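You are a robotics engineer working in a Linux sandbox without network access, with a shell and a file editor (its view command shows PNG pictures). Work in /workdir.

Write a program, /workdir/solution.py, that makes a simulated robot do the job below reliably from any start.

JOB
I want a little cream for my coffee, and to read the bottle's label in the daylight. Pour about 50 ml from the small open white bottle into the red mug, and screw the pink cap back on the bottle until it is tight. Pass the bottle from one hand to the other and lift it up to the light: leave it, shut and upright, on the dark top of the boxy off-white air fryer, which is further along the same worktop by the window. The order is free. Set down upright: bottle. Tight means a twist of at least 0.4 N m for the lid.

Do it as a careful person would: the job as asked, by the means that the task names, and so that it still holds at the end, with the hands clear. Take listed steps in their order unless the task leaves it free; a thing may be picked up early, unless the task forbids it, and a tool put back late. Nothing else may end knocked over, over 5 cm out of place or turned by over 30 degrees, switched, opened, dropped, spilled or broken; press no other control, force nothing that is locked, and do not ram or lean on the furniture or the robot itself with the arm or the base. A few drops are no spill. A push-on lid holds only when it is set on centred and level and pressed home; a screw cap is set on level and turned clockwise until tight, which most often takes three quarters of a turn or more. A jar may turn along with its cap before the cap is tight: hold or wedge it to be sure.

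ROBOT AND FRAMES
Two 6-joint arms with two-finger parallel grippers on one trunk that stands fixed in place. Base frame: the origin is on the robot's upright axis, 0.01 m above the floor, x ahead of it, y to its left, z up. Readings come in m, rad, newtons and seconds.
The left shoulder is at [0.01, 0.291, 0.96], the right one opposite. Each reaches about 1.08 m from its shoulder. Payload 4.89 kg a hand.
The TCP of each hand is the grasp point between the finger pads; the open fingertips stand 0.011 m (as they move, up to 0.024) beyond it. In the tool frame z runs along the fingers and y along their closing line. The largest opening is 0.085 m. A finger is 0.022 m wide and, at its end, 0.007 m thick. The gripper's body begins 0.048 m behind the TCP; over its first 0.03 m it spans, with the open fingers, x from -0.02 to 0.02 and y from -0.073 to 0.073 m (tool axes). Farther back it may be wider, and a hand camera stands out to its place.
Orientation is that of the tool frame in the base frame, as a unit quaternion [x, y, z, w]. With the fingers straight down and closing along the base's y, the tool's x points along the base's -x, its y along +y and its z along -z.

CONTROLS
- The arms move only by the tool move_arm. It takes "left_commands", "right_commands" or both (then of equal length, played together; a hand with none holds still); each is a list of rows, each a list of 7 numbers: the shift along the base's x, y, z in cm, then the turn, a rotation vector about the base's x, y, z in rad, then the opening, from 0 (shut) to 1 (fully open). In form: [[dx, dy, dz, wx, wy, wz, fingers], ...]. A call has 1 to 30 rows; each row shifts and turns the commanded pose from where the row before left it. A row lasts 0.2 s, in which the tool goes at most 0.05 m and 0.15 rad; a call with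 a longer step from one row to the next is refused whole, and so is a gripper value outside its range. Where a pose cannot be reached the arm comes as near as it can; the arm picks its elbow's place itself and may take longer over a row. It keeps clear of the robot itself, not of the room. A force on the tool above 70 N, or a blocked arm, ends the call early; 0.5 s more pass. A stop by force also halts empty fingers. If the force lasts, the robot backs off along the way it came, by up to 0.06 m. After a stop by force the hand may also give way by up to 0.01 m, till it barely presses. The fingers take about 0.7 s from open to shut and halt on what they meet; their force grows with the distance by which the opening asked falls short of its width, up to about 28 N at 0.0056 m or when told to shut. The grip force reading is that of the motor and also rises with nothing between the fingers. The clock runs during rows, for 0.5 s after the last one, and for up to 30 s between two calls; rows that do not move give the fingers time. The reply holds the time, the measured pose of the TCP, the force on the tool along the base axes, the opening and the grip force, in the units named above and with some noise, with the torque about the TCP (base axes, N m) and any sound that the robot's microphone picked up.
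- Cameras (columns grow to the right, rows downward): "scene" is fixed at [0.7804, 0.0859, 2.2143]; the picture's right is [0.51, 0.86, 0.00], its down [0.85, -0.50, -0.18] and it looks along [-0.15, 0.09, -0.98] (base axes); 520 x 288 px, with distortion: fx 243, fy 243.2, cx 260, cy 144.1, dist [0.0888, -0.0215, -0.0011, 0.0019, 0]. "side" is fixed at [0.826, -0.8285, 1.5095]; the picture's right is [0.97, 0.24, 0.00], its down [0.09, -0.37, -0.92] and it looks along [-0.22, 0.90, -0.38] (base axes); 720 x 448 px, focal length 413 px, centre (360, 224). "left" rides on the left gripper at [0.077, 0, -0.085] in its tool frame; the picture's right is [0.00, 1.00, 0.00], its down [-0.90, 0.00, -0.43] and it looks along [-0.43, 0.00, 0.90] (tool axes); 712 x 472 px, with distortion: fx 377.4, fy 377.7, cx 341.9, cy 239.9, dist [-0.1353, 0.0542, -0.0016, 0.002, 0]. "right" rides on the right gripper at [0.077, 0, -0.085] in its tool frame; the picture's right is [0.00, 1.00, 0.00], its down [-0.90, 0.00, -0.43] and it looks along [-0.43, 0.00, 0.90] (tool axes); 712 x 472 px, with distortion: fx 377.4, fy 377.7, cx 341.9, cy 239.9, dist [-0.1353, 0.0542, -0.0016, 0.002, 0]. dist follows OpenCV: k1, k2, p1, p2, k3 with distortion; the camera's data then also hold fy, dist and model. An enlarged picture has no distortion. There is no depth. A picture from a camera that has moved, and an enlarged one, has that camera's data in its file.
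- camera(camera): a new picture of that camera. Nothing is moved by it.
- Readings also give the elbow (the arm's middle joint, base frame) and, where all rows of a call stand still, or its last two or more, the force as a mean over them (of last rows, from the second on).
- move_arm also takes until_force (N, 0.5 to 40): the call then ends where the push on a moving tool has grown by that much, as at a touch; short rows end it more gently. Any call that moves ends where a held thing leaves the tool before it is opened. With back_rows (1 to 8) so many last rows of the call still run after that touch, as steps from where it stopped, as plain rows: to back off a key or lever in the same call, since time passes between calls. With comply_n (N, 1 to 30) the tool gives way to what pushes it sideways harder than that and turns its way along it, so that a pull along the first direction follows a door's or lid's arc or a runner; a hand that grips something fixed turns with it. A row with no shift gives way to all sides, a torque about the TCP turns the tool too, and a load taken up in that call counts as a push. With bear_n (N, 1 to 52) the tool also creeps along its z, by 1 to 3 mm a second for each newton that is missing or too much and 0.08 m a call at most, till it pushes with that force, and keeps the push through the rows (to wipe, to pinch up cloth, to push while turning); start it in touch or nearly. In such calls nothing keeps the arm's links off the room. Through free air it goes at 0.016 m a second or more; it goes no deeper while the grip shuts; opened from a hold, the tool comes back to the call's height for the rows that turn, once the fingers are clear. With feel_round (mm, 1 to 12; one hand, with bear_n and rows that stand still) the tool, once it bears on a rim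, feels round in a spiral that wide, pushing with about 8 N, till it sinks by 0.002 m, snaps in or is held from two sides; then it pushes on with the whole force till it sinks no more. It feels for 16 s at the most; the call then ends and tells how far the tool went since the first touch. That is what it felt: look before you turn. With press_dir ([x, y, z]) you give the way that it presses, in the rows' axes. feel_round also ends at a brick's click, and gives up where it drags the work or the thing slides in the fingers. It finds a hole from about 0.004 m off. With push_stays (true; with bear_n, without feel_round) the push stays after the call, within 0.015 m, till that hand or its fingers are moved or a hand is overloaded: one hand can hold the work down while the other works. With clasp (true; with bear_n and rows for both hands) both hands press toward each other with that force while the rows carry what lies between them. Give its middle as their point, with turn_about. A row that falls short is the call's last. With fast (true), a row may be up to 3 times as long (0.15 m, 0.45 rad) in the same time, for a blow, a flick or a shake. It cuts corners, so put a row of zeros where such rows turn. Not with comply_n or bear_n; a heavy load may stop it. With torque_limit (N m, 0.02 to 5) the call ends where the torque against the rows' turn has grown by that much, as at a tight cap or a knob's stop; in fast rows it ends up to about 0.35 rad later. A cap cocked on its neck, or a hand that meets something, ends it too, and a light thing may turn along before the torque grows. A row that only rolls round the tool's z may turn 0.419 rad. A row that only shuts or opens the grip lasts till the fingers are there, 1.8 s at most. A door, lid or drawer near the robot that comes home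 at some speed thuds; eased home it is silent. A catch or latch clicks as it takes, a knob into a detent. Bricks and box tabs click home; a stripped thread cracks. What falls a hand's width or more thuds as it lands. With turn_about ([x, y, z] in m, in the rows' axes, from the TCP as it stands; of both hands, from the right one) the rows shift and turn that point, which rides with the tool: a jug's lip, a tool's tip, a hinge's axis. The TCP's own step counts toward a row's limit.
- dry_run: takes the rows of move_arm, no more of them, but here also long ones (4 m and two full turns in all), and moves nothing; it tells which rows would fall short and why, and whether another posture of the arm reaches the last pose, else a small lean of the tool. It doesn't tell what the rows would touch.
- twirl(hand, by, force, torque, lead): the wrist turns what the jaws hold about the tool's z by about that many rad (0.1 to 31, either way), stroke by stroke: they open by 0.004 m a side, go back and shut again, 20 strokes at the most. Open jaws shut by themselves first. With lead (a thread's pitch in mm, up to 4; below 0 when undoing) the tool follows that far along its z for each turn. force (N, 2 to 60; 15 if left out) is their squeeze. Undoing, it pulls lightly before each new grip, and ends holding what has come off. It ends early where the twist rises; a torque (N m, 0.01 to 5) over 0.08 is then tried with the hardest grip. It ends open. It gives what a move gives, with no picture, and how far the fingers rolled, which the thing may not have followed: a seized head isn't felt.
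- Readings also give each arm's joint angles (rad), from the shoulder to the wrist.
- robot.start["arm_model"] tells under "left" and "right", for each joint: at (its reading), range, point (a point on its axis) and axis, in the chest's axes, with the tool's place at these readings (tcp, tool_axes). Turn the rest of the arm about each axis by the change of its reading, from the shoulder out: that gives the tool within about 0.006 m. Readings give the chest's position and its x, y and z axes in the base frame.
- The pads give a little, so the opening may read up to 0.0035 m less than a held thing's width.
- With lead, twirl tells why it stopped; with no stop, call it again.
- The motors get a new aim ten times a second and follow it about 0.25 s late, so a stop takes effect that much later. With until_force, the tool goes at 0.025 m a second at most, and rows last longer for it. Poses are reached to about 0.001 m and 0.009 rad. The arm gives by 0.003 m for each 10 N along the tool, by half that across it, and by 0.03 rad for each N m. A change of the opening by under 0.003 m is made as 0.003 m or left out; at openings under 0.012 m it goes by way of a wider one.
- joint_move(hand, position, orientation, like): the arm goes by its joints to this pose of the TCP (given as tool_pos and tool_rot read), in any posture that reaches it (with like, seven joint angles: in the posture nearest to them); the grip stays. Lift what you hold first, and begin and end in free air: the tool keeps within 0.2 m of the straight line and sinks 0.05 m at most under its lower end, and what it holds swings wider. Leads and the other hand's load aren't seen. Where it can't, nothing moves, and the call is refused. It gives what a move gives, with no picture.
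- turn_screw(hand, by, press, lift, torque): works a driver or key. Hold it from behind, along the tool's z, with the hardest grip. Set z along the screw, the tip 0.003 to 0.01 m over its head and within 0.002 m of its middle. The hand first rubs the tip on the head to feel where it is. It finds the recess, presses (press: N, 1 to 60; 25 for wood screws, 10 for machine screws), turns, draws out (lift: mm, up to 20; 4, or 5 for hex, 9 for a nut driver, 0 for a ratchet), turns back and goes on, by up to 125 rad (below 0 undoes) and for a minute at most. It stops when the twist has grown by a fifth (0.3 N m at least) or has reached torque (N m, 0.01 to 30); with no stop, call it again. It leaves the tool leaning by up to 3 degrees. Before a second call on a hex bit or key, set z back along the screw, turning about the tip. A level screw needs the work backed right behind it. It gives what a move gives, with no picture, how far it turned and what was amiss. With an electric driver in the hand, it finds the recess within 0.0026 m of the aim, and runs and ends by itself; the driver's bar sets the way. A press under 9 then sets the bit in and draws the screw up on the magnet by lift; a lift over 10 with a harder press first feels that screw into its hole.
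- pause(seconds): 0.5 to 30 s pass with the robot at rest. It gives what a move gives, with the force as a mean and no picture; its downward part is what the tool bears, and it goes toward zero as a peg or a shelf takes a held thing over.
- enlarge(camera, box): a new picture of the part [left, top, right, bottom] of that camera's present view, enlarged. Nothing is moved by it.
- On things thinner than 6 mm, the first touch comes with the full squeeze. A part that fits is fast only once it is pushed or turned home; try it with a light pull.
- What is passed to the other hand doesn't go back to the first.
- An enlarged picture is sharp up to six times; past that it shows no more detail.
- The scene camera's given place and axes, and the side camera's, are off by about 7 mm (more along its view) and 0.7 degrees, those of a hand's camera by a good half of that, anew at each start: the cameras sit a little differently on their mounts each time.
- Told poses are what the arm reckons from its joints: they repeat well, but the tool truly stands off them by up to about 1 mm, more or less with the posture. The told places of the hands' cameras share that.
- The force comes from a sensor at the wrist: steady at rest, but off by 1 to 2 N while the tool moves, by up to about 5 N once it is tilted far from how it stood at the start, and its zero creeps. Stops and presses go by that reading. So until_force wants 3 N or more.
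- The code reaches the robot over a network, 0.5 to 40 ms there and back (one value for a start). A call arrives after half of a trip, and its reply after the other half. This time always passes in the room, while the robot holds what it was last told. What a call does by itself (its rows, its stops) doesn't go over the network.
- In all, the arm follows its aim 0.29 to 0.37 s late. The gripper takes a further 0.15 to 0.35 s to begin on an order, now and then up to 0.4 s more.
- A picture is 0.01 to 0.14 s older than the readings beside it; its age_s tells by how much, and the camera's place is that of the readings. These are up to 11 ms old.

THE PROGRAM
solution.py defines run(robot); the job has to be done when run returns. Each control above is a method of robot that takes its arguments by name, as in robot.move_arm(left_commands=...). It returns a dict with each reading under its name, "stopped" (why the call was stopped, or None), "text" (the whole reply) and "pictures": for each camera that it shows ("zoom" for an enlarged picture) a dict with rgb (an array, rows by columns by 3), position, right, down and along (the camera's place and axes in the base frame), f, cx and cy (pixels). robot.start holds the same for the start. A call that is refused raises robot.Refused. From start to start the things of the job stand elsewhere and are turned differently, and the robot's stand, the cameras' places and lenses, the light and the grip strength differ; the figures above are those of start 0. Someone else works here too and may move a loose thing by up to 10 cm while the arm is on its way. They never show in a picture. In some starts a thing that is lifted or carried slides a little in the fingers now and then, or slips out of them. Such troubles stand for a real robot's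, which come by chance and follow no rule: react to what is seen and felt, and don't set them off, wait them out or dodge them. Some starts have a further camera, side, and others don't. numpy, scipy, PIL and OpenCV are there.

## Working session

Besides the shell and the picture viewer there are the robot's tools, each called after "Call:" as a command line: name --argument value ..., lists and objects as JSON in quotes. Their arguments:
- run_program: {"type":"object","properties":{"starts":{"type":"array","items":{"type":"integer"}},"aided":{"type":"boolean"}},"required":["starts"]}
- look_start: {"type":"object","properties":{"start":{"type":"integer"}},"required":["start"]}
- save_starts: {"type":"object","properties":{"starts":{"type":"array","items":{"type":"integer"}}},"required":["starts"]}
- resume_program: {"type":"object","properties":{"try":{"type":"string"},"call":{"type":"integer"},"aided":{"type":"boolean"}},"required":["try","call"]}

Start 0 reads:
time_s: 0.0
left_tool_pos: [0.3516, 0.1645, 1.3899]
left_tool_rot: [0.0, 1.0, 0.0, 0.0]
left_force: [0.0, 0.0, 0.0]
left_torque: [0.0, 0.0, 0.0]
left_finger_gap: 0.0853
left_grip_force: 0.1
left_joint angles: [0.367, -0.093, 0.0, 0.976, 0.883, 1.571, 0.367]
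left_elbow: [0.0211, 0.4279, 1.3832]
right_tool_pos: [0.3463, -0.1755, 1.3905]
right_tool_rot: [0.0, 1.0, 0.0, 0.0]
right_force: [0.0, 0.0, 0.0]
right_torque: [0.0, 0.0, 0.0]
right_finger_gap: 0.0853
right_grip_force: 0.1
right_joint angles: [0.344, -0.119, 0.0, 0.997, 0.878, 1.571, 0.344]
right_elbow: [0.0097, -0.4301, 1.3821]
chest position: [0.0001, 0.0, 0.96]
chest axes: [[1.0, 0.0, 0.0], [0.0, 1.0, 0.0], [0.0, 0.0, 1.0]]
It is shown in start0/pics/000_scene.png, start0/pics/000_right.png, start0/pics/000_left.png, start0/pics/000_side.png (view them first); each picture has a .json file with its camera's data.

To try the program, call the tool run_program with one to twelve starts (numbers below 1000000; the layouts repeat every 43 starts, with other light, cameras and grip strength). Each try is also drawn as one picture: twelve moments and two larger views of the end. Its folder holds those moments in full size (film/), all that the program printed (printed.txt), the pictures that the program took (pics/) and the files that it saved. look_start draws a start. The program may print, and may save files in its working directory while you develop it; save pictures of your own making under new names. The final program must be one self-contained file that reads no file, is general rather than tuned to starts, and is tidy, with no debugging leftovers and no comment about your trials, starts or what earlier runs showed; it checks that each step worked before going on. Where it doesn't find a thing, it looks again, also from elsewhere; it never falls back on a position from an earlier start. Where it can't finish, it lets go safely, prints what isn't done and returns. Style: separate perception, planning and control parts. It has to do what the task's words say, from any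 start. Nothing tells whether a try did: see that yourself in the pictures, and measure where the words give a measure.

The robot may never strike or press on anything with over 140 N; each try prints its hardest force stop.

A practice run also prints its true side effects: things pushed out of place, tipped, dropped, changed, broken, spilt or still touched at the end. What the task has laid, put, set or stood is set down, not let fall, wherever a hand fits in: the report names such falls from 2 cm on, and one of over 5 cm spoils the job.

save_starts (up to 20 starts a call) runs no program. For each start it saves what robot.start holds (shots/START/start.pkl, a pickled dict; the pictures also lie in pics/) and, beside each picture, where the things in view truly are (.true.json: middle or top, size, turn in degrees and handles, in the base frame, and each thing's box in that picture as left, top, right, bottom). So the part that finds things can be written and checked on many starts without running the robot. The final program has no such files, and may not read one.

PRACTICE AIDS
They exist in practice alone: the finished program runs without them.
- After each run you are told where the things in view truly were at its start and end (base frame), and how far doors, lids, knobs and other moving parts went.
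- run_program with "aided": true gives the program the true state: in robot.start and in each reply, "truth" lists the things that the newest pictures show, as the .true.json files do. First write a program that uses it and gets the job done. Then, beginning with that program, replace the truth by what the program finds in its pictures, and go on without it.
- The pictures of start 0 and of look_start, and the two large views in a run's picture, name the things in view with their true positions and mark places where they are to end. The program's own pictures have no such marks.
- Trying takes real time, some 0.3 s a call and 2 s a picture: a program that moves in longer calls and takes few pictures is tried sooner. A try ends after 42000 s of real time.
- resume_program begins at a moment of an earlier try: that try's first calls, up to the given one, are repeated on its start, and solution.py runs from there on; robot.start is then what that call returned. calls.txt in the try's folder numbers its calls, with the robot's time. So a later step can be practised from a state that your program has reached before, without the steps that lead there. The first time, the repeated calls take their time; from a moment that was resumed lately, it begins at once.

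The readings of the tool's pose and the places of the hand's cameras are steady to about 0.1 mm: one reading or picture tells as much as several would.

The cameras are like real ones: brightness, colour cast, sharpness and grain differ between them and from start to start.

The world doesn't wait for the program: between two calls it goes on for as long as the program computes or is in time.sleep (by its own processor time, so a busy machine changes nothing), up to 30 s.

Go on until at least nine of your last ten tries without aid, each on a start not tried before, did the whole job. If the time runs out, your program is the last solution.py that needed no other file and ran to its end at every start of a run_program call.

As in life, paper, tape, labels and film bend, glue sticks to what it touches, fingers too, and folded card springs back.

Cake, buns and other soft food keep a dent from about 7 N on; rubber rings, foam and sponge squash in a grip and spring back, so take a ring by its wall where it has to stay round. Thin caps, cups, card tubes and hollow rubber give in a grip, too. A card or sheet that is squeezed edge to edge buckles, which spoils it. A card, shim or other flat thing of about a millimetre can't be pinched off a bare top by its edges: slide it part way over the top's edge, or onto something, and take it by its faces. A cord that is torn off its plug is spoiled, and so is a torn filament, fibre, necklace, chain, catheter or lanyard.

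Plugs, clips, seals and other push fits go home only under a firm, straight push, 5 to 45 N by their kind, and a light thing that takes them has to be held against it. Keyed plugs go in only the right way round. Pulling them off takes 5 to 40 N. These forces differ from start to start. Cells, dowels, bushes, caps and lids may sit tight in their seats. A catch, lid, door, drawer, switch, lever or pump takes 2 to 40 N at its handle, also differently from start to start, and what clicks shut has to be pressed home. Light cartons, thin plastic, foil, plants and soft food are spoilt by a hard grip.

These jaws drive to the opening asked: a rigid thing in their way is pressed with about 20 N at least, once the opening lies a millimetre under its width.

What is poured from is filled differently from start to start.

```bash
cd /workdir; ls -laR . | head -50; cat start0/pics/*.json; nproc; python3 -c "import cv2,scipy,numpy;print(cv2.__version__,scipy.__version__,numpy.__version__)"
```

```text
.:
total 16
drwxr-xr-x  4 agent agent 4096 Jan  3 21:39 .
drwxr-xr-x 22 root  root  4096 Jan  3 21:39 ..
drwxr-xr-x  2 agent agent 4096 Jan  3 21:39 pics
drwxr-xr-x  3 agent agent 4096 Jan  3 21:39 start0

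./pics:
total 8
drwxr-xr-x 2 agent agent 4096 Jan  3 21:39 .
drwxr-xr-x 4 agent agent 4096 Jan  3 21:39 ..

./start0:
total 12
drwxr-xr-x 3 agent agent 4096 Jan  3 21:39 .
drwxr-xr-x 4 agent agent 4096 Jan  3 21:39 ..
drwxr-xr-x 2 agent agent 4096 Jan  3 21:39 pics

./start0/pics:
total 1568
drwxr-xr-x 2 agent agent   4096 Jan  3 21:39 .
drwxr-xr-x 3 agent agent   4096 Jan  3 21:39 ..
-rw-r--r-- 1 agent agent    272 Jan  1  1970 000_left.json
-rw-r--r-- 1 agent agent 407664 Jan  1  1970 000_left.png
-rw-r--r-- 1 agent agent    273 Jan  1  1970 000_right.json
-rw-r--r-- 1 agent agent 422140 Jan  1  1970 000_right.png
-rw-r--r-- 1 agent agent    276 Jan  1  1970 000_scene.json
-rw-r--r-- 1 agent agent 244190 Jan  1  1970 000_scene.png
-rw-r--r-- 1 agent agent    197 Jan  1  1970 000_side.json
-rw-r--r-- 1 agent agent 499627 Jan  1  1970 000_side.png
{"position": [0.2752, 0.1645, 1.4751], "right": [0.0009, 1.0, 0.001], "down": [0.9024, -0.0012, 0.4309], "along": [0.4309, 0.0005, -0.9024], "f": 377.4, "cx": 341.9, "cy": 239.9, "fy": 377.7, "dist": [-0.1353, 0.0542, -0.0016, 0.002, 0], "model": "radial", "age_s": 0.021}{"position": [0.268, -0.1754, 1.4752], "right": [0.0019, 1.0, 0.0014], "down": [0.9023, -0.0024, 0.4311], "along": [0.4311, 0.0004, -0.9023], "f": 377.4, "cx": 341.9, "cy": 239.9, "fy": 377.7, "dist": [-0.1353, 0.0542, -0.0016, 0.002, 0], "model": "radial", "age_s": 0.018}{"position": [0.7804, 0.0859, 2.2143], "right": [0.5055, 0.8628, 0.0], "down": [0.8494, -0.4976, -0.1759], "along": [-0.1518, 0.0889, -0.9844], "f": 243.0, "cx": 260.0, "cy": 144.1, "fy": 243.2, "dist": [0.0888, -0.0215, -0.0011, 0.0019, 0], "model": "radial", "age_s": 0.051}{"position": [0.826, -0.8285, 1.5095], "right": [0.9714, 0.2376, 0.0], "down": [0.0913, -0.3734, -0.9232], "along": [-0.2193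, 0.8967, -0.3844], "f": 413.3, "cx": 360.0, "cy": 224.0, "age_s": 0.046}2
4.12.0 1.16.1 2.3.5
```

View /workdir/start0/pics/000_scene.png

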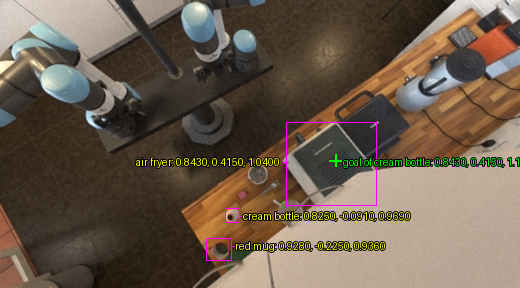

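View /workdir/start0/pics/000_side.png

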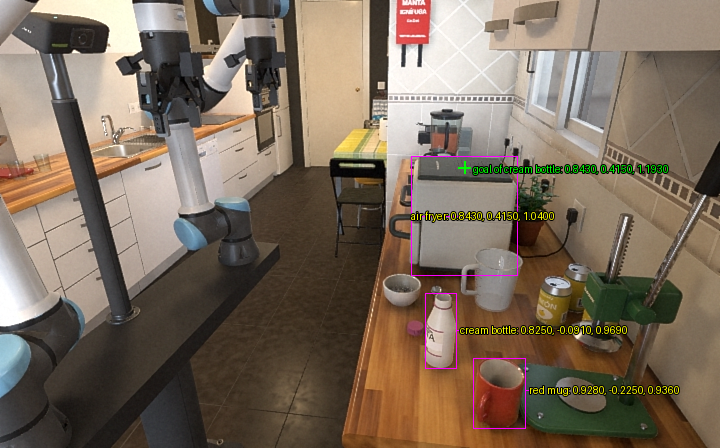

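View /workdir/start0/pics/000_left.png

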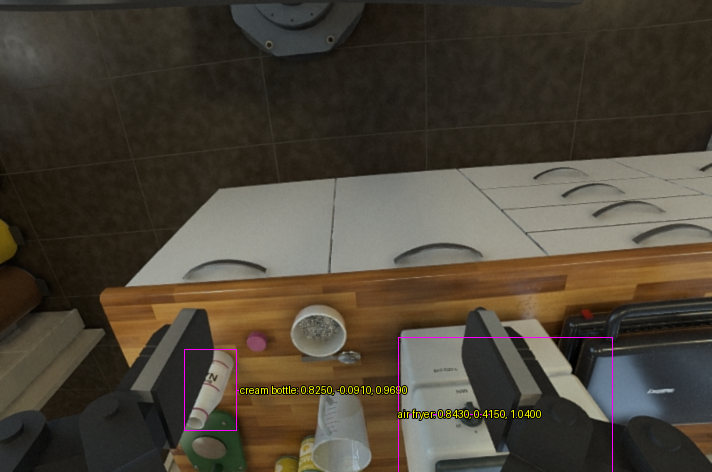

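View /workdir/start0/pics/000_right.png

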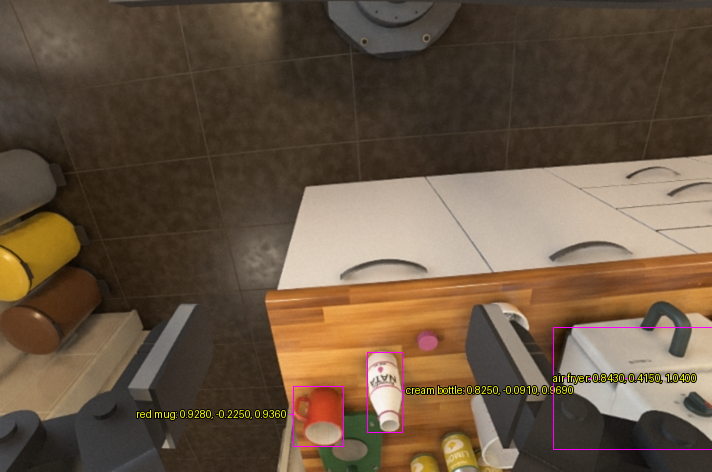

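Call:
save_starts --starts '[0,1,2,3,4,5,6,7,8,9,10,11,12,13,14,15,16,17,18,19]'

```text
shots/0: start.pkl, pics/000_scene.true.json, pics/000_right.true.json, pics/000_left.true.json, pics/000_side.true.json
shots/1: start.pkl, pics/000_scene.true.json, pics/000_right.true.json, pics/000_left.true.json, pics/000_side.true.json
shots/2: start.pkl, pics/000_scene.true.json, pics/000_right.true.json, pics/000_left.true.json, pics/000_side.true.json
shots/3: start.pkl, pics/000_scene.true.json, pics/000_right.true.json, pics/000_left.true.json, pics/000_side.true.json
shots/4: start.pkl, pics/000_scene.true.json, pics/000_right.true.json, pics/000_left.true.json, pics/000_side.true.json
shots/5: start.pkl, pics/000_scene.true.json, pics/000_right.true.json, pics/000_left.true.json, pics/000_side.true.json
shots/6: start.pkl, pics/000_scene.true.json, pics/000_right.true.json, pics/000_left.true.json, pics/000_side.true.json
shots/7: start.pkl, pics/000_scene.true.json, pics/000_right.true.json, pics/000_left.true.json, pics/000_side.true.json
shots/8: start.pkl, pics/000_scene.true.json, pics/000_right.true.json, pics/000_left.true.json, pics/000_side.true.json
shots/9: start.pkl, pics/000_scene.true.json, pics/000_right.true.json, pics/000_left.true.json, pics/000_side.true.json
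shots/10: start.pkl, pics/000_scene.true.json, pics/000_right.true.json, pics/000_left.true.json, pics/000_side.true.json
shots/11: start.pkl, pics/000_scene.true.json, pics/000_right.true.json, pics/000_left.true.json, pics/000_side.true.json
shots/12: start.pkl, pics/000_scene.true.json, pics/000_right.true.json, pics/000_left.true.json, pics/000_side.true.json
shots/13: start.pkl, pics/000_scene.true.json, pics/000_right.true.json, pics/000_left.true.json, pics/000_side.true.json
shots/14: start.pkl, pics/000_scene.true.json, pics/000_right.true.json, pics/000_left.true.json, pics/000_side.true.json
shots/15: start.pkl, pics/000_scene.true.json, pics/000_right.true.json, pics/000_left.true.json, pics/000_side.true.json
shots/16: start.pkl, pics/000_scene.true.json, pics/000_right.true.json, pics/000_left.true.json, pics/000_side.true.json
shots/17: start.pkl, pics/000_scene.true.json, pics/000_right.true.json, pics/000_left.true.json, pics/000_side.true.json
shots/18: start.pkl, pics/000_scene.true.json, pics/000_right.true.json, pics/000_left.true.json, pics/000_side.true.json
shots/19: start.pkl, pics/000_scene.true.json, pics/000_right.true.json, pics/000_left.true.json, pics/000_side.true.json
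```

```bash
cd /workdir; ls -R shots/0; for f in shots/0/pics/*.true.json; do echo $f; cat $f; echo; done; python3 -c "
import pickle,pprint
d=pickle.load(open('shots/0/start.pkl','rb'))
p=d.pop('pictures')
pprint.pprint(d,width=200)
print({k:list(v.keys()) for k,v in p.items()})
"
```

```text
shots/0:
pics
start.pkl

shots/0/pics:
000_left.json
000_left.png
000_left.true.json
000_right.json
000_right.png
000_right.true.json
000_scene.json
000_scene.png
000_scene.true.json
000_side.json
000_side.png
000_side.true.json
shots/0/pics/000_left.true.json
{"time_s": 0.0, "things": [{"name": "cream bottle", "centre": [0.825, -0.091, 0.969], "size": [0.06, 0.06, 0.158], "yaw": -74.0, "tilt": 0, "foot_top_z": [0.89, 1.048], "box": [184, 349, 236, 430]}, {"name": "red mug", "centre": [0.928, -0.225, 0.936], "size": [0.08, 0.112, 0.092], "yaw": -30.0, "tilt": 0, "foot_top_z": [0.89, 0.982], "handles": [[0.902, -0.268, 0.938]]}, {"name": "air fryer", "centre": [0.843, 0.415, 1.04], "size": [0.26, 0.28, 0.3], "yaw": -85.0, "tilt": 0, "foot_top_z": [0.89, 1.19], "box": [398, 337, 612, 494]}]}
shots/0/pics/000_right.true.json
{"time_s": 0.0, "things": [{"name": "cream bottle", "centre": [0.825, -0.091, 0.969], "size": [0.06, 0.06, 0.158], "yaw": -74.0, "tilt": 0, "foot_top_z": [0.89, 1.048], "box": [367, 352, 402, 432]}, {"name": "red mug", "centre": [0.928, -0.225, 0.936], "size": [0.08, 0.112, 0.092], "yaw": -30.0, "tilt": 0, "foot_top_z": [0.89, 0.982], "handles": [[0.902, -0.268, 0.938]], "box": [293, 386, 343, 446]}, {"name": "air fryer", "centre": [0.843, 0.415, 1.04], "size": [0.26, 0.28, 0.3], "yaw": -85.0, "tilt": 0, "foot_top_z": [0.89, 1.19], "box": [553, 327, 717, 449]}]}
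shots/0/pics/000_scene.true.json
{"time_s": 0.0, "things": [{"name": "cream bottle", "centre": [0.825, -0.091, 0.969], "size": [0.06, 0.06, 0.158], "yaw": -74.0, "tilt": 0, "foot_top_z": [0.89, 1.048], "box": [225, 208, 239, 222]}, {"name": "red mug", "centre": [0.928, -0.225, 0.936], "size": [0.08, 0.112, 0.092], "yaw": -30.0, "tilt": 0, "foot_top_z": [0.89, 0.982], "handles": [[0.902, -0.268, 0.938]], "box": [206, 238, 231, 260]}, {"name": "air fryer", "centre": [0.843, 0.415, 1.04], "size": [0.26, 0.28, 0.3], "yaw": -85.0, "tilt": 0, "foot_top_z": [0.89, 1.19], "box": [286, 122, 376, 205]}]}
shots/0/pics/000_side.true.json
{"time_s": 0.0, "things": [{"name": "cream bottle", "centre": [0.825, -0.091, 0.969], "size": [0.06, 0.06, 0.158], "yaw": -74.0, "tilt": 0, "foot_top_z": [0.89, 1.048], "box": [425, 293, 456, 368]}, {"name": "red mug", "centre": [0.928, -0.225, 0.936], "size": [0.08, 0.112, 0.092], "yaw": -30.0, "tilt": 0, "foot_top_z": [0.89, 0.982], "handles": [[0.902, -0.268, 0.938]], "box": [473, 358, 525, 428]}, {"name": "air fryer", "centre": [0.843, 0.415, 1.04], "size": [0.26, 0.28, 0.3], "yaw": -85.0, "tilt": 0, "foot_top_z": [0.89, 1.19], "box": [411, 156, 517, 275]}]}
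{'arm_model': {'left': {'at': [0.36669, -0.0925, 0.0, 0.97599, 0.88383, 1.5708, 0.36687],
                        'axis': [[0.0, 0.0, -1.0], [0.3585, 0.9335, 0.0], [0.0, 0.0, 0.0], [0.3585, 0.9335, 0.0], [-0.3585, -0.9335, 0.0], [0.9335, -0.3585, 0.0003], [-0.0003, 0.0001, 1.0]],
                        'point': [[0.06, 0.42, 0.0],
                                  [0.0105, 0.2912, 0.0],
                                  [0.0105, 0.2912, 0.0],
                                  [0.0208, 0.4275, 0.4232],
                                  [0.3037, 0.3189, 0.6719],
                                  [0.2582, 0.2004, 0.6719],
                                  [0.3516, 0.1645, 0.5719]],
                        'range': [[-2.96706, 2.96706], [-1.65806, 1.95477], [0.0, 0.0], [0.03491, 2.86234], [-1.15192, 4.76475], [-2.96706, 2.96706], [-3.05433, 3.05433]],
                        'slides': [False, False, False, False, False, False, False],
                        'tcp': [0.3516, 0.1645, 0.4299],
                        'tool_axes': [[-1.0, -0.0003, -0.0003], [-0.0003, 1.0, -0.0001], [0.0003, -0.0001, -1.0]]},
               'right': {'at': [0.34313, -0.11816, 0.0, 0.99623, 0.87877, 1.5708, 0.34366],
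                         'axis': [[0.0, 0.0, 1.0], [-0.3364, 0.9417, 0.0], [0.0, 0.0, 0.0], [-0.3364, 0.9417, 0.0], [0.3364, -0.9417, 0.0], [-0.9417, -0.3364, -0.0007], [0.0007, 0.0003, -1.0]],
                         'point': [[0.06, -0.42, 0.0],
                                   [0.0136, -0.29, 0.0],
                                   [0.0136, -0.29, 0.0],
                                   [0.0105, -0.4303, 0.422],
                                   [0.2945, -0.3288, 0.6724],
                                   [0.2518, -0.2092, 0.6724],
                                   [0.346, -0.1755, 0.5725]],
                         'range': [[-2.96706, 2.96706], [-1.65806, 1.95477], [0.0, 0.0], [0.03491, 2.86234], [-1.15192, 4.76475], [-2.96706, 2.96706], [-3.05433, 3.05433]],
                         'slides': [False, False, False, False, False, False, False],
                         'tcp': [0.3461, -0.1755, 0.4304],
                         'tool_axes': [[-1.0, 0.0006, -0.0007], [0.0006, 1.0, 0.0003], [0.0007, 0.0003, -1.0]]}},
 'chest axes': [[1.0, 0.0, 0.0], [0.0, 1.0, 0.0], [0.0, 0.0, 1.0]],
 'chest position': [0.0001, 0.0, 0.96],
 'left_elbow': [0.0211, 0.4279, 1.3832],
 'left_finger_gap': 0.0853,
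 'left_force': [0.0, 0.0, 0.0],
 'left_grip_force': 0.1,
 'left_joint angles': [0.367, -0.093, 0.0, 0.976, 0.883, 1.571, 0.367],
 'left_tool_pos': [0.3516, 0.1645, 1.3899],
 'left_tool_rot': [0.0, 1.0, 0.0, 0.0],
 'left_torque': [0.0, 0.0, 0.0],
 'right_elbow': [0.0097, -0.4301, 1.3821],
 'right_finger_gap': 0.0853,
 'right_force': [0.0, 0.0, 0.0],
 'right_grip_force': 0.1,
 'right_joint angles': [0.344, -0.119, 0.0, 0.997, 0.878, 1.571, 0.344],
 'right_tool_pos': [0.3463, -0.1755, 1.3905],
 'right_tool_rot': [0.0, 1.0, 0.0, 0.0],
 'right_torque': [0.0, 0.0, 0.0],
 'stopped': None,
 'text': 'time_s: 0.0\n'
         'left_tool_pos: [0.3516, 0.1645, 1.3899]\n'
         'left_tool_rot: [0.0, 1.0, 0.0, 0.0]\n'
         'left_force: [0.0, 0.0, 0.0]\n'
         'left_torque: [0.0, 0.0, 0.0]\n'
         'left_finger_gap: 0.0853\n'
         'left_grip_force: 0.1\n'
         'left_joint angles: [0.367, -0.093, 0.0, 0.976, 0.883, 1.571, 0.367]\n'
         'left_elbow: [0.0211, 0.4279, 1.3832]\n'
         'right_tool_pos: [0.3463, -0.1755, 1.3905]\n'
         'right_tool_rot: [0.0, 1.0, 0.0, 0.0]\n'
         'right_force: [0.0, 0.0, 0.0]\n'
         'right_torque: [0.0, 0.0, 0.0]\n'
         'right_finger_gap: 0.0853\n'
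         'right_grip_force: 0.1\n'
         'right_joint angles: [0.344, -0.119, 0.0, 0.997, 0.878, 1.571, 0.344]\n'
         'right_elbow: [0.0097, -0.4301, 1.3821]\n'
         'chest position: [0.0001, 0.0, 0.96]\n'
         'chest axes: [[1.0, 0.0, 0.0], [0.0, 1.0, 0.0], [0.0, 0.0, 1.0]]',
 'time_s': 0.0}
{'scene': ['position', 'right', 'down', 'along', 'f', 'cx', 'cy', 'fy', 'dist', 'model', 'age_s', 'rgb'], 'right': ['position', 'right', 'down', 'along', 'f', 'cx', 'cy', 'fy', 'dist', 'model', 'age_s', 'rgb'], 'left': ['position', 'right', 'down', 'along', 'f', 'cx', 'cy', 'fy', 'dist', 'model', 'age_s', 'rgb'], 'side': ['position', 'right', 'down', 'along', 'f', 'cx', 'cy', 'age_s', 'rgb']}
```

```bash
cd /workdir; mkdir -p dev; cat > dev/summ.py <<'E'
import pickle,json,glob,sys,numpy as np
for s in sorted(int(x.split('/')[1]) for x in glob.glob('shots/*')):
    d=pickle.load(open(f'shots/{s}/start.pkl','rb'))
    T={}
    for f in glob.glob(f'shots/{s}/pics/*.true.json'):
        for t in json.load(open(f))['things']: T[t['name']]=t
    print(s,list(d['pictures']),d['chest position'],d['left_tool_pos'],d['right_tool_pos'], d['pictures']['scene']['position'],d['pictures']['scene']['f'],d['pictures']['left']['f'],d['pictures']['left']['rgb'].shape,d['pictures']['scene']['rgb'].shape)
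    for t in T.values(): print('    ',t['name'],t.get('centre'),t['size'],t['yaw'],t['foot_top_z'],t.get('handles',''))
E
python3 dev/summ.py
```

```text
0 ['scene', 'right', 'left', 'side'] [0.0001, 0.0, 0.96] [0.3516, 0.1645, 1.3899] [0.3463, -0.1755, 1.3905] [0.7804 0.0859 2.2143] 243.0 377.4 (472, 712, 3) (288, 520, 3)
     cream bottle [0.825, -0.091, 0.969] [0.06, 0.06, 0.158] -74.0 [0.89, 1.048] 
     red mug [0.928, -0.225, 0.936] [0.08, 0.112, 0.092] -30.0 [0.89, 0.982] [[0.902, -0.268, 0.938]]
     air fryer [0.843, 0.415, 1.04] [0.26, 0.28, 0.3] -85.0 [0.89, 1.19] 
1 ['scene', 'right', 'left', 'side'] [0.0001, -0.0001, 0.96] [0.3655, 0.131, 1.4054] [0.3453, -0.1764, 1.4355] [ 0.87   -0.0492  2.2104] 327.2 377.4 (472, 712, 3) (288, 520, 3)
     cream bottle [0.876, -0.047, 0.984] [0.06, 0.06, 0.158] -167.0 [0.905, 1.063] 
     red mug [0.771, -0.229, 0.951] [0.08, 0.112, 0.092] 89.0 [0.905, 0.997] [[0.821, -0.23, 0.953]]
     air fryer [0.871, 0.448, 1.055] [0.26, 0.28, 0.3] -84.0 [0.905, 1.205] 
2 ['scene', 'right', 'left', 'side'] [0.0, -0.0001, 0.96] [0.3715, 0.1112, 1.4313] [0.3641, -0.1343, 1.4278] [ 0.7338 -0.0387  2.203 ] 250.9 377.4 (472, 712, 3) (288, 520, 3)
     cream bottle [0.898, -0.089, 0.981] [0.06, 0.06, 0.158] -87.0 [0.902, 1.06] 
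     red mug [0.927, -0.217, 0.948] [0.08, 0.112, 0.092] -23.0 [0.902, 0.994] [[0.908, -0.263, 0.95]]
     air fryer [0.792, 0.401, 1.052] [0.26, 0.28, 0.3] -94.0 [0.902, 1.202] 
3 ['scene', 'right', 'left', 'side'] [0.0001, 0.0, 0.9601] [0.3729, 0.1067, 1.4052] [0.3528, -0.1608, 1.4047] [ 0.6879 -0.2163  2.1618] 258.5 377.4 (472, 712, 3) (288, 520, 3)
     cream bottle [0.848, -0.143, 0.983] [0.06, 0.06, 0.158] 126.0 [0.904, 1.062] 
     red mug [0.792, -0.285, 0.95] [0.08, 0.112, 0.092] 30.0 [0.904, 0.996] [[0.817, -0.328, 0.952]]
     air fryer [0.857, 0.291, 1.054] [0.26, 0.28, 0.3] -84.0 [0.904, 1.204] Traceback (most recent call last):
  File "/workdir/dev/summ.py", line 8, in <module>
    for t in T.values(): print('    ',t['name'],t.get('centre'),t['size'],t['yaw'],t['foot_top_z'],t.get('handles',''))
                                                                ~^^^^^^^^
KeyError: 'size'
```

```bash
cd /workdir; cat > dev/mont.py <<'E'
import sys,cv2,numpy as np
def mont(ims,cols,out,w=None,labels=None):
    if w is None: w=max(i.shape[1] for i in ims)
    ims=[cv2.resize(i,(w,int(i.shape[0]*w/i.shape[1])),interpolation=cv2.INTER_AREA if w<i.shape[1] else cv2.INTER_CUBIC) for i in ims]
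    h=max(i.shape[0] for i in ims)
    rows=(len(ims)+cols-1)//cols
    M=np.zeros((rows*h,cols*w,3),np.uint8)
    for k,i in enumerate(ims):
        i=i.copy()
        if labels: cv2.putText(i,str(labels[k]),(4,16),0,0.55,(0,255,0),2)
        M[k//cols*h:k//cols*h+i.shape[0],k%cols*w:k%cols*w+w]=i
    cv2.imwrite(out,M)
if __name__=='__main__':
    out,cols,w=sys.argv[1],int(sys.argv[2]),int(sys.argv[3])
    fs=sys.argv[4:]
    mont([cv2.imread(f) for f in fs],cols,out,w,['/'.join(f.split('/')[-3:]).replace('/pics','')[:-4] for f in fs])
E
python3 dev/mont.py /tmp/a.png 3 660 $(for i in 1 2 3 4 5 6 7 8 9; do echo shots/$i/pics/000_side.png; done)
python3 dev/mont.py /tmp/b.png 3 660 $(for i in 1 2 3 4 5 6 7 8 9 10 11 12; do echo shots/$i/pics/000_scene.png; done)
```

```text
(no output)
```

View /tmp/a.png

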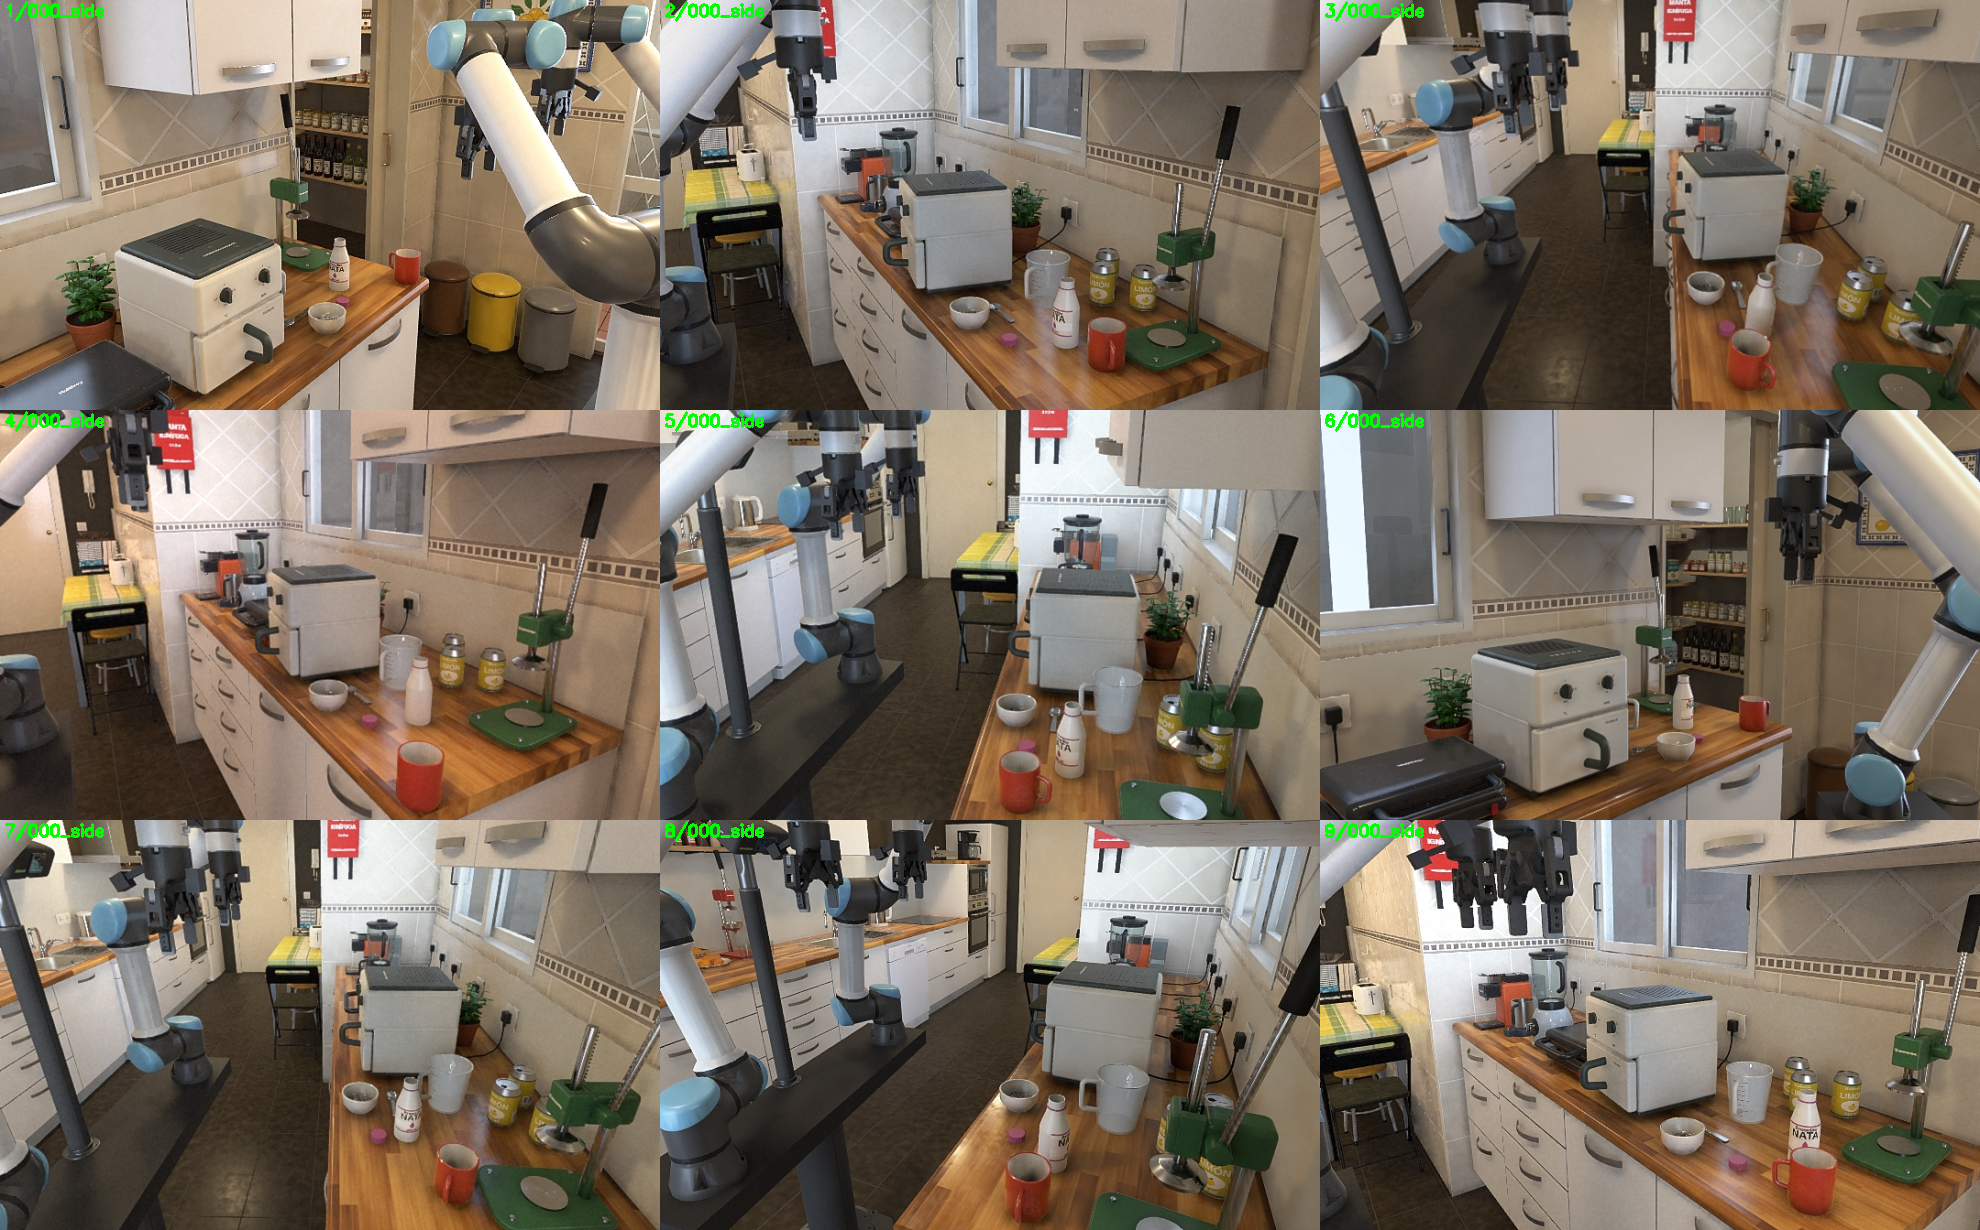

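View /tmp/b.png

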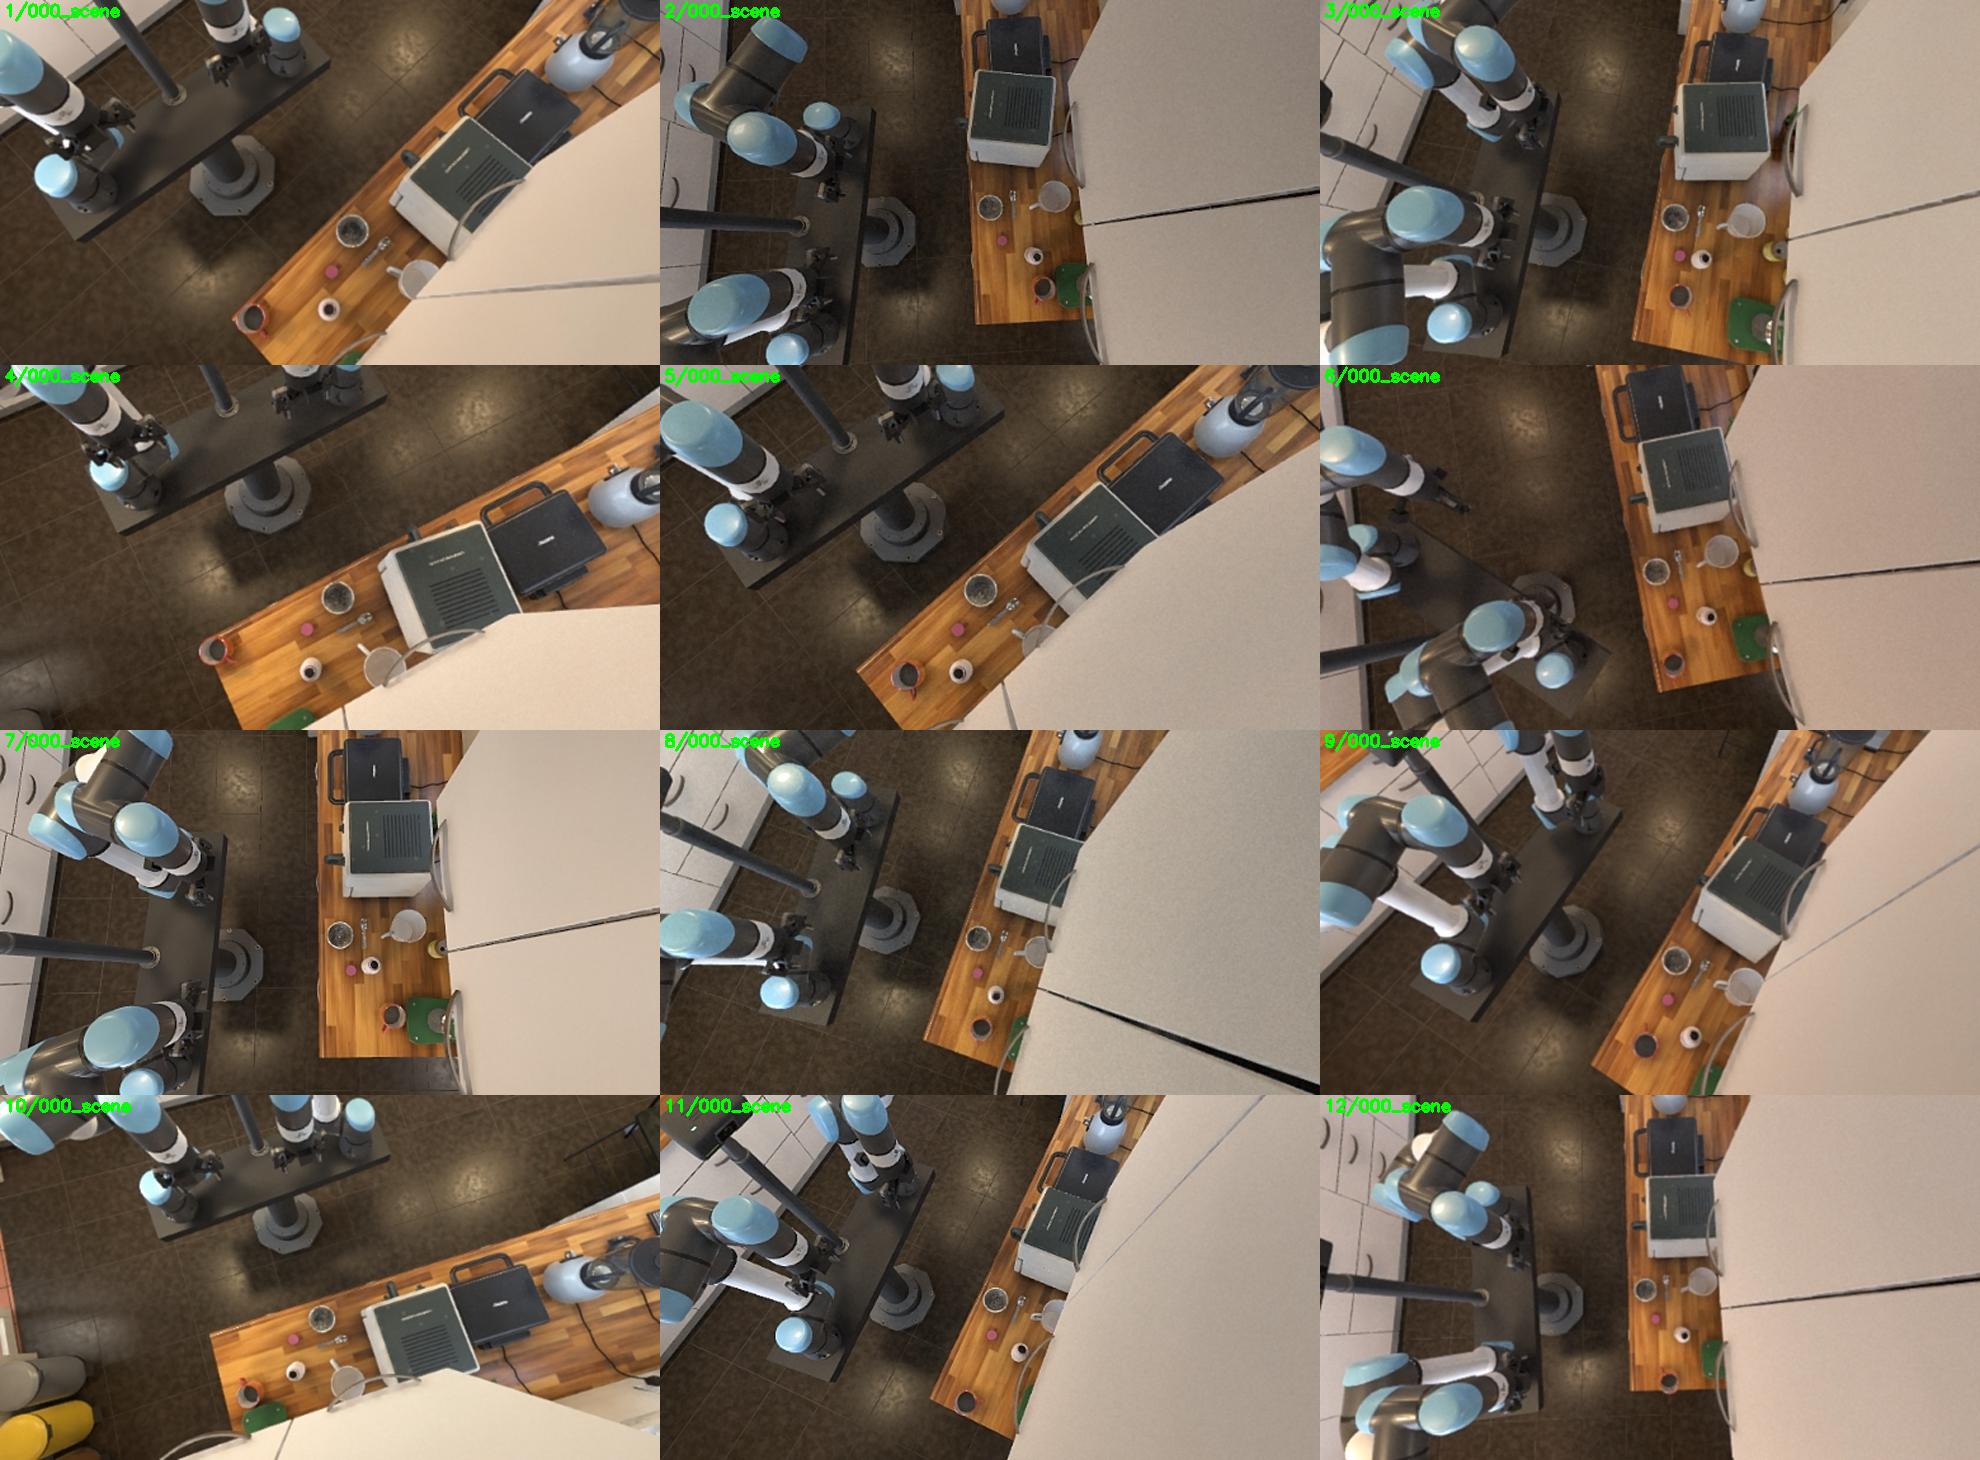

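```bash
cd /workdir; cat > dev/summ.py <<'E'
import pickle,json,glob,sys,numpy as np
for s in sorted(int(x.split('/')[1]) for x in glob.glob('shots/*')):
    if len(sys.argv)>1 and not int(sys.argv[1])<=s<=int(sys.argv[2]): continue
    d=pickle.load(open(f'shots/{s}/start.pkl','rb'))
    T={}
    for f in glob.glob(f'shots/{s}/pics/*.true.json'):
        for t in json.load(open(f))['things']: T[t['name']]=t
    print(s,'side' in d['pictures'],end=' ')
    for t in T.values():
        if 'size' in t: print(t['name'][-6:],t.get('centre')[:2],t['yaw'],t['foot_top_z'][0] if 'bott' in t['name'] else '',t['size'] if t['size'] not in ([.06,.06,.158],[.08,.112,.092],[.26,.28,.3]) else '',end=' | ')
        else: print(t,end=' | ')
    print()
E
python3 dev/summ.py
```

```text
0 True bottle [0.825, -0.091] -74.0 0.89  | ed mug [0.928, -0.225] -30.0   |  fryer [0.843, 0.415] -85.0   | 
1 True bottle [0.876, -0.047] -167.0 0.905  | ed mug [0.771, -0.229] 89.0   |  fryer [0.871, 0.448] -84.0   | 
2 True bottle [0.898, -0.089] -87.0 0.902  | ed mug [0.927, -0.217] -23.0   |  fryer [0.792, 0.401] -94.0   | 
3 True bottle [0.848, -0.143] 126.0 0.904  | ed mug [0.792, -0.285] 30.0   |  fryer [0.857, 0.291] -84.0   | {'name': 'air fryer timer dial', 'centre': [0.717, 0.217, 1.14], 'handles': [[0.713, 0.216, 1.14]], 'moves': 'turns', 'axis': [0.99, 0.11, 0.0], 'pivot': [0.724, 0.217, 1.14], 'now': 0.0, 'shut_open': [0.0, 270.0], 'box': [412, 396, 436, 423]} | 
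4 True bottle [0.895, -0.172] 122.0 0.899  | ed mug [0.722, -0.384] 117.0   |  fryer [0.879, 0.269] -100.0   | 
5 True bottle [0.821, -0.132] -47.0 0.899  | ed mug [0.752, -0.265] 69.0   |  fryer [0.803, 0.346] -86.0   | {'name': 'air fryer timer dial', 'centre': [0.66, 0.276, 1.135], 'handles': [[0.657, 0.276, 1.135]], 'moves': 'turns', 'axis': [1.0, 0.08, 0.0], 'pivot': [0.668, 0.277, 1.135], 'now': 0.0, 'shut_open': [0.0, 270.0], 'box': [433, 371, 458, 398]} | 
6 True bottle [0.504, -0.773] -109.0 0.904  | ed mug [0.283, -0.769] -59.0   |  fryer [0.85, -0.448] -136.0   | 
7 True bottle [0.8, -0.017] 14.0 0.909  | ed mug [0.868, -0.2] -29.0   |  fryer [0.828, 0.38] -87.0   | {'name': 'air fryer timer dial', 'centre': [0.683, 0.315, 1.145], 'handles': [[0.68, 0.315, 1.145]], 'moves': 'turns', 'axis': [1.0, 0.04, 0.0], 'pivot': [0.691, 0.316, 1.145], 'now': 0.0, 'shut_open': [0.0, 270.0], 'box': [439, 391, 464, 418]} | 
8 True bottle [0.826, -0.274] 79.0 0.902  | ed mug [0.798, -0.419] -3.0   |  fryer [0.898, 0.183] -96.0   | 
9 True bottle [0.894, -0.235] -54.0 0.896  | ed mug [0.769, -0.313] -151.0   |  fryer [0.874, 0.251] -99.0   | {'name': 'air fryer timer dial', 'centre': [0.719, 0.216, 1.132], 'handles': [[0.716, 0.217, 1.132]], 'moves': 'turns', 'axis': [0.99, -0.15, 0.0], 'pivot': [0.727, 0.215, 1.132], 'now': 0.0, 'shut_open': [0.0, 270.0], 'box': [410, 398, 434, 425]} | 
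10 True bottle [0.9, -0.172] 41.0 0.903  | ed mug [0.9, -0.356] -77.0   |  fryer [0.931, 0.255] -94.0   | 
11 True bottle [0.853, -0.213] 114.0 0.906  | ed mug [0.738, -0.434] 115.0   |  fryer [0.88, 0.218] -95.0   | 
12 True bottle [0.85, -0.279] -101.0 0.896  | ed mug [0.763, -0.448] -153.0   |  fryer [0.893, 0.198] -95.0   | 
13 True bottle [0.817, -0.165] -134.0 0.9  | ed mug [0.806, -0.331] -148.0   |  fryer [0.842, 0.319] -88.0   | 
14 True bottle [0.788, -0.201] 59.0 0.901  | ed mug [0.666, -0.361] -111.0   |  fryer [0.87, 0.233] -95.0   | {'name': 'air fryer timer dial', 'centre': [0.717, 0.189, 1.137], 'handles': [[0.714, 0.189, 1.137]], 'moves': 'turns', 'axis': [1.0, -0.09, 0.0], 'pivot': [0.725, 0.188, 1.137], 'now': 0.0, 'shut_open': [0.0, 270.0], 'box': [383, 402, 407, 429]} | 
15 True bottle [0.765, -0.281] 64.0 0.906  | ed mug [0.616, -0.37] -72.0   |  fryer [0.85, 0.193] -95.0   | {'name': 'air fryer timer dial', 'centre': [0.698, 0.149, 1.142], 'handles': [[0.694, 0.149, 1.142]], 'moves': 'turns', 'axis': [1.0, -0.09, 0.0], 'pivot': [0.705, 0.148, 1.142], 'now': 0.0, 'shut_open': [0.0, 270.0], 'box': [389, 385, 414, 412]} | 
16 True bottle [0.87, -0.158] 115.0 0.897  | ed mug [0.708, -0.235] -154.0   |  fryer [0.856, 0.293] -96.0   | {'name': 'air fryer timer dial', 'centre': [0.704, 0.251, 1.133], 'handles': [[0.7, 0.251, 1.133]], 'moves': 'turns', 'axis': [0.99, -0.1, 0.0], 'pivot': [0.711, 0.25, 1.133], 'now': 0.0, 'shut_open': [0.0, 270.0], 'box': [437, 390, 462, 417]} | 
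17 True bottle [0.796, -0.136] -157.0 0.908  | ed mug [0.754, -0.26] 67.0   |  fryer [0.777, 0.331] -89.0   | {'name': 'air fryer timer dial', 'centre': [0.631, 0.27, 1.144], 'handles': [[0.627, 0.27, 1.144]], 'moves': 'turns', 'axis': [1.0, 0.02, 0.0], 'pivot': [0.638, 0.27, 1.144], 'now': 0.0, 'shut_open': [0.0, 270.0], 'box': [471, 346, 484, 373]} | 
18 True bottle [0.9, -0.098] 175.0 0.899  | ed mug [0.894, -0.278] 147.0   |  fryer [0.895, 0.323] -91.0   | 
19 True bottle [0.74, -0.281] 80.0 0.896  | ed mug [0.628, -0.326] -32.0   |  fryer [0.856, 0.223] -97.0   | {'name': 'air fryer timer dial', 'centre': [0.703, 0.183, 1.132], 'handles': [[0.7, 0.184, 1.132]], 'moves': 'turns', 'axis': [0.99, -0.12, 0.0], 'pivot': [0.71, 0.183, 1.132], 'now': 0.0, 'shut_open': [0.0, 270.0], 'box': [410, 386, 436, 413]} | 
```

Call:
save_starts --starts '[20,21,22,23,24,25,26,27,28,29,30,31,32,33,34,35,36,37,38,39]'

```text
shots/20: start.pkl, pics/000_scene.true.json, pics/000_right.true.json, pics/000_left.true.json, pics/000_side.true.json
shots/21: start.pkl, pics/000_scene.true.json, pics/000_right.true.json, pics/000_left.true.json, pics/000_side.true.json
shots/22: start.pkl, pics/000_scene.true.json, pics/000_right.true.json, pics/000_left.true.json, pics/000_side.true.json
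shots/23: start.pkl, pics/000_scene.true.json, pics/000_right.true.json, pics/000_left.true.json, pics/000_side.true.json
shots/24: start.pkl, pics/000_scene.true.json, pics/000_right.true.json, pics/000_left.true.json, pics/000_side.true.json
shots/25: start.pkl, pics/000_scene.true.json, pics/000_right.true.json, pics/000_left.true.json, pics/000_side.true.json
shots/26: start.pkl, pics/000_scene.true.json, pics/000_right.true.json, pics/000_left.true.json, pics/000_side.true.json
shots/27: start.pkl, pics/000_scene.true.json, pics/000_right.true.json, pics/000_left.true.json, pics/000_side.true.json
shots/28: start.pkl, pics/000_scene.true.json, pics/000_right.true.json, pics/000_left.true.json, pics/000_side.true.json
shots/29: start.pkl, pics/000_scene.true.json, pics/000_right.true.json, pics/000_left.true.json, pics/000_side.true.json
shots/30: start.pkl, pics/000_scene.true.json, pics/000_right.true.json, pics/000_left.true.json, pics/000_side.true.json
shots/31: start.pkl, pics/000_scene.true.json, pics/000_right.true.json, pics/000_left.true.json, pics/000_side.true.json
shots/32: start.pkl, pics/000_scene.true.json, pics/000_right.true.json, pics/000_left.true.json, pics/000_side.true.json
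shots/33: start.pkl, pics/000_scene.true.json, pics/000_right.true.json, pics/000_left.true.json, pics/000_side.true.json
shots/34: start.pkl, pics/000_scene.true.json, pics/000_right.true.json, pics/000_left.true.json, pics/000_side.true.json
shots/35: start.pkl, pics/000_scene.true.json, pics/000_right.true.json, pics/000_left.true.json, pics/000_side.true.json
shots/36: start.pkl, pics/000_scene.true.json, pics/000_right.true.json, pics/000_left.true.json, pics/000_side.true.json
shots/37: start.pkl, pics/000_scene.true.json, pics/000_right.true.json, pics/000_left.true.json, pics/000_side.true.json
shots/38: start.pkl, pics/000_scene.true.json, pics/000_right.true.json, pics/000_left.true.json, pics/000_side.true.json
shots/39: start.pkl, pics/000_scene.true.json, pics/000_right.true.json, pics/000_left.true.json, pics/000_side.true.json
```

Call:
save_starts --starts '[40,41,42,43,44,49]'

```text
shots/40: start.pkl, pics/000_scene.true.json, pics/000_right.true.json, pics/000_left.true.json, pics/000_side.true.json
shots/41: start.pkl, pics/000_scene.true.json, pics/000_right.true.json, pics/000_left.true.json, pics/000_side.true.json
shots/42: start.pkl, pics/000_scene.true.json, pics/000_right.true.json, pics/000_left.true.json, pics/000_side.true.json
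shots/43: start.pkl, pics/000_scene.true.json, pics/000_right.true.json, pics/000_left.true.json, pics/000_side.true.json
shots/44: start.pkl, pics/000_scene.true.json, pics/000_right.true.json, pics/000_left.true.json, pics/000_side.true.json
shots/49: start.pkl, pics/000_scene.true.json, pics/000_right.true.json, pics/000_left.true.json, pics/000_side.true.json
```

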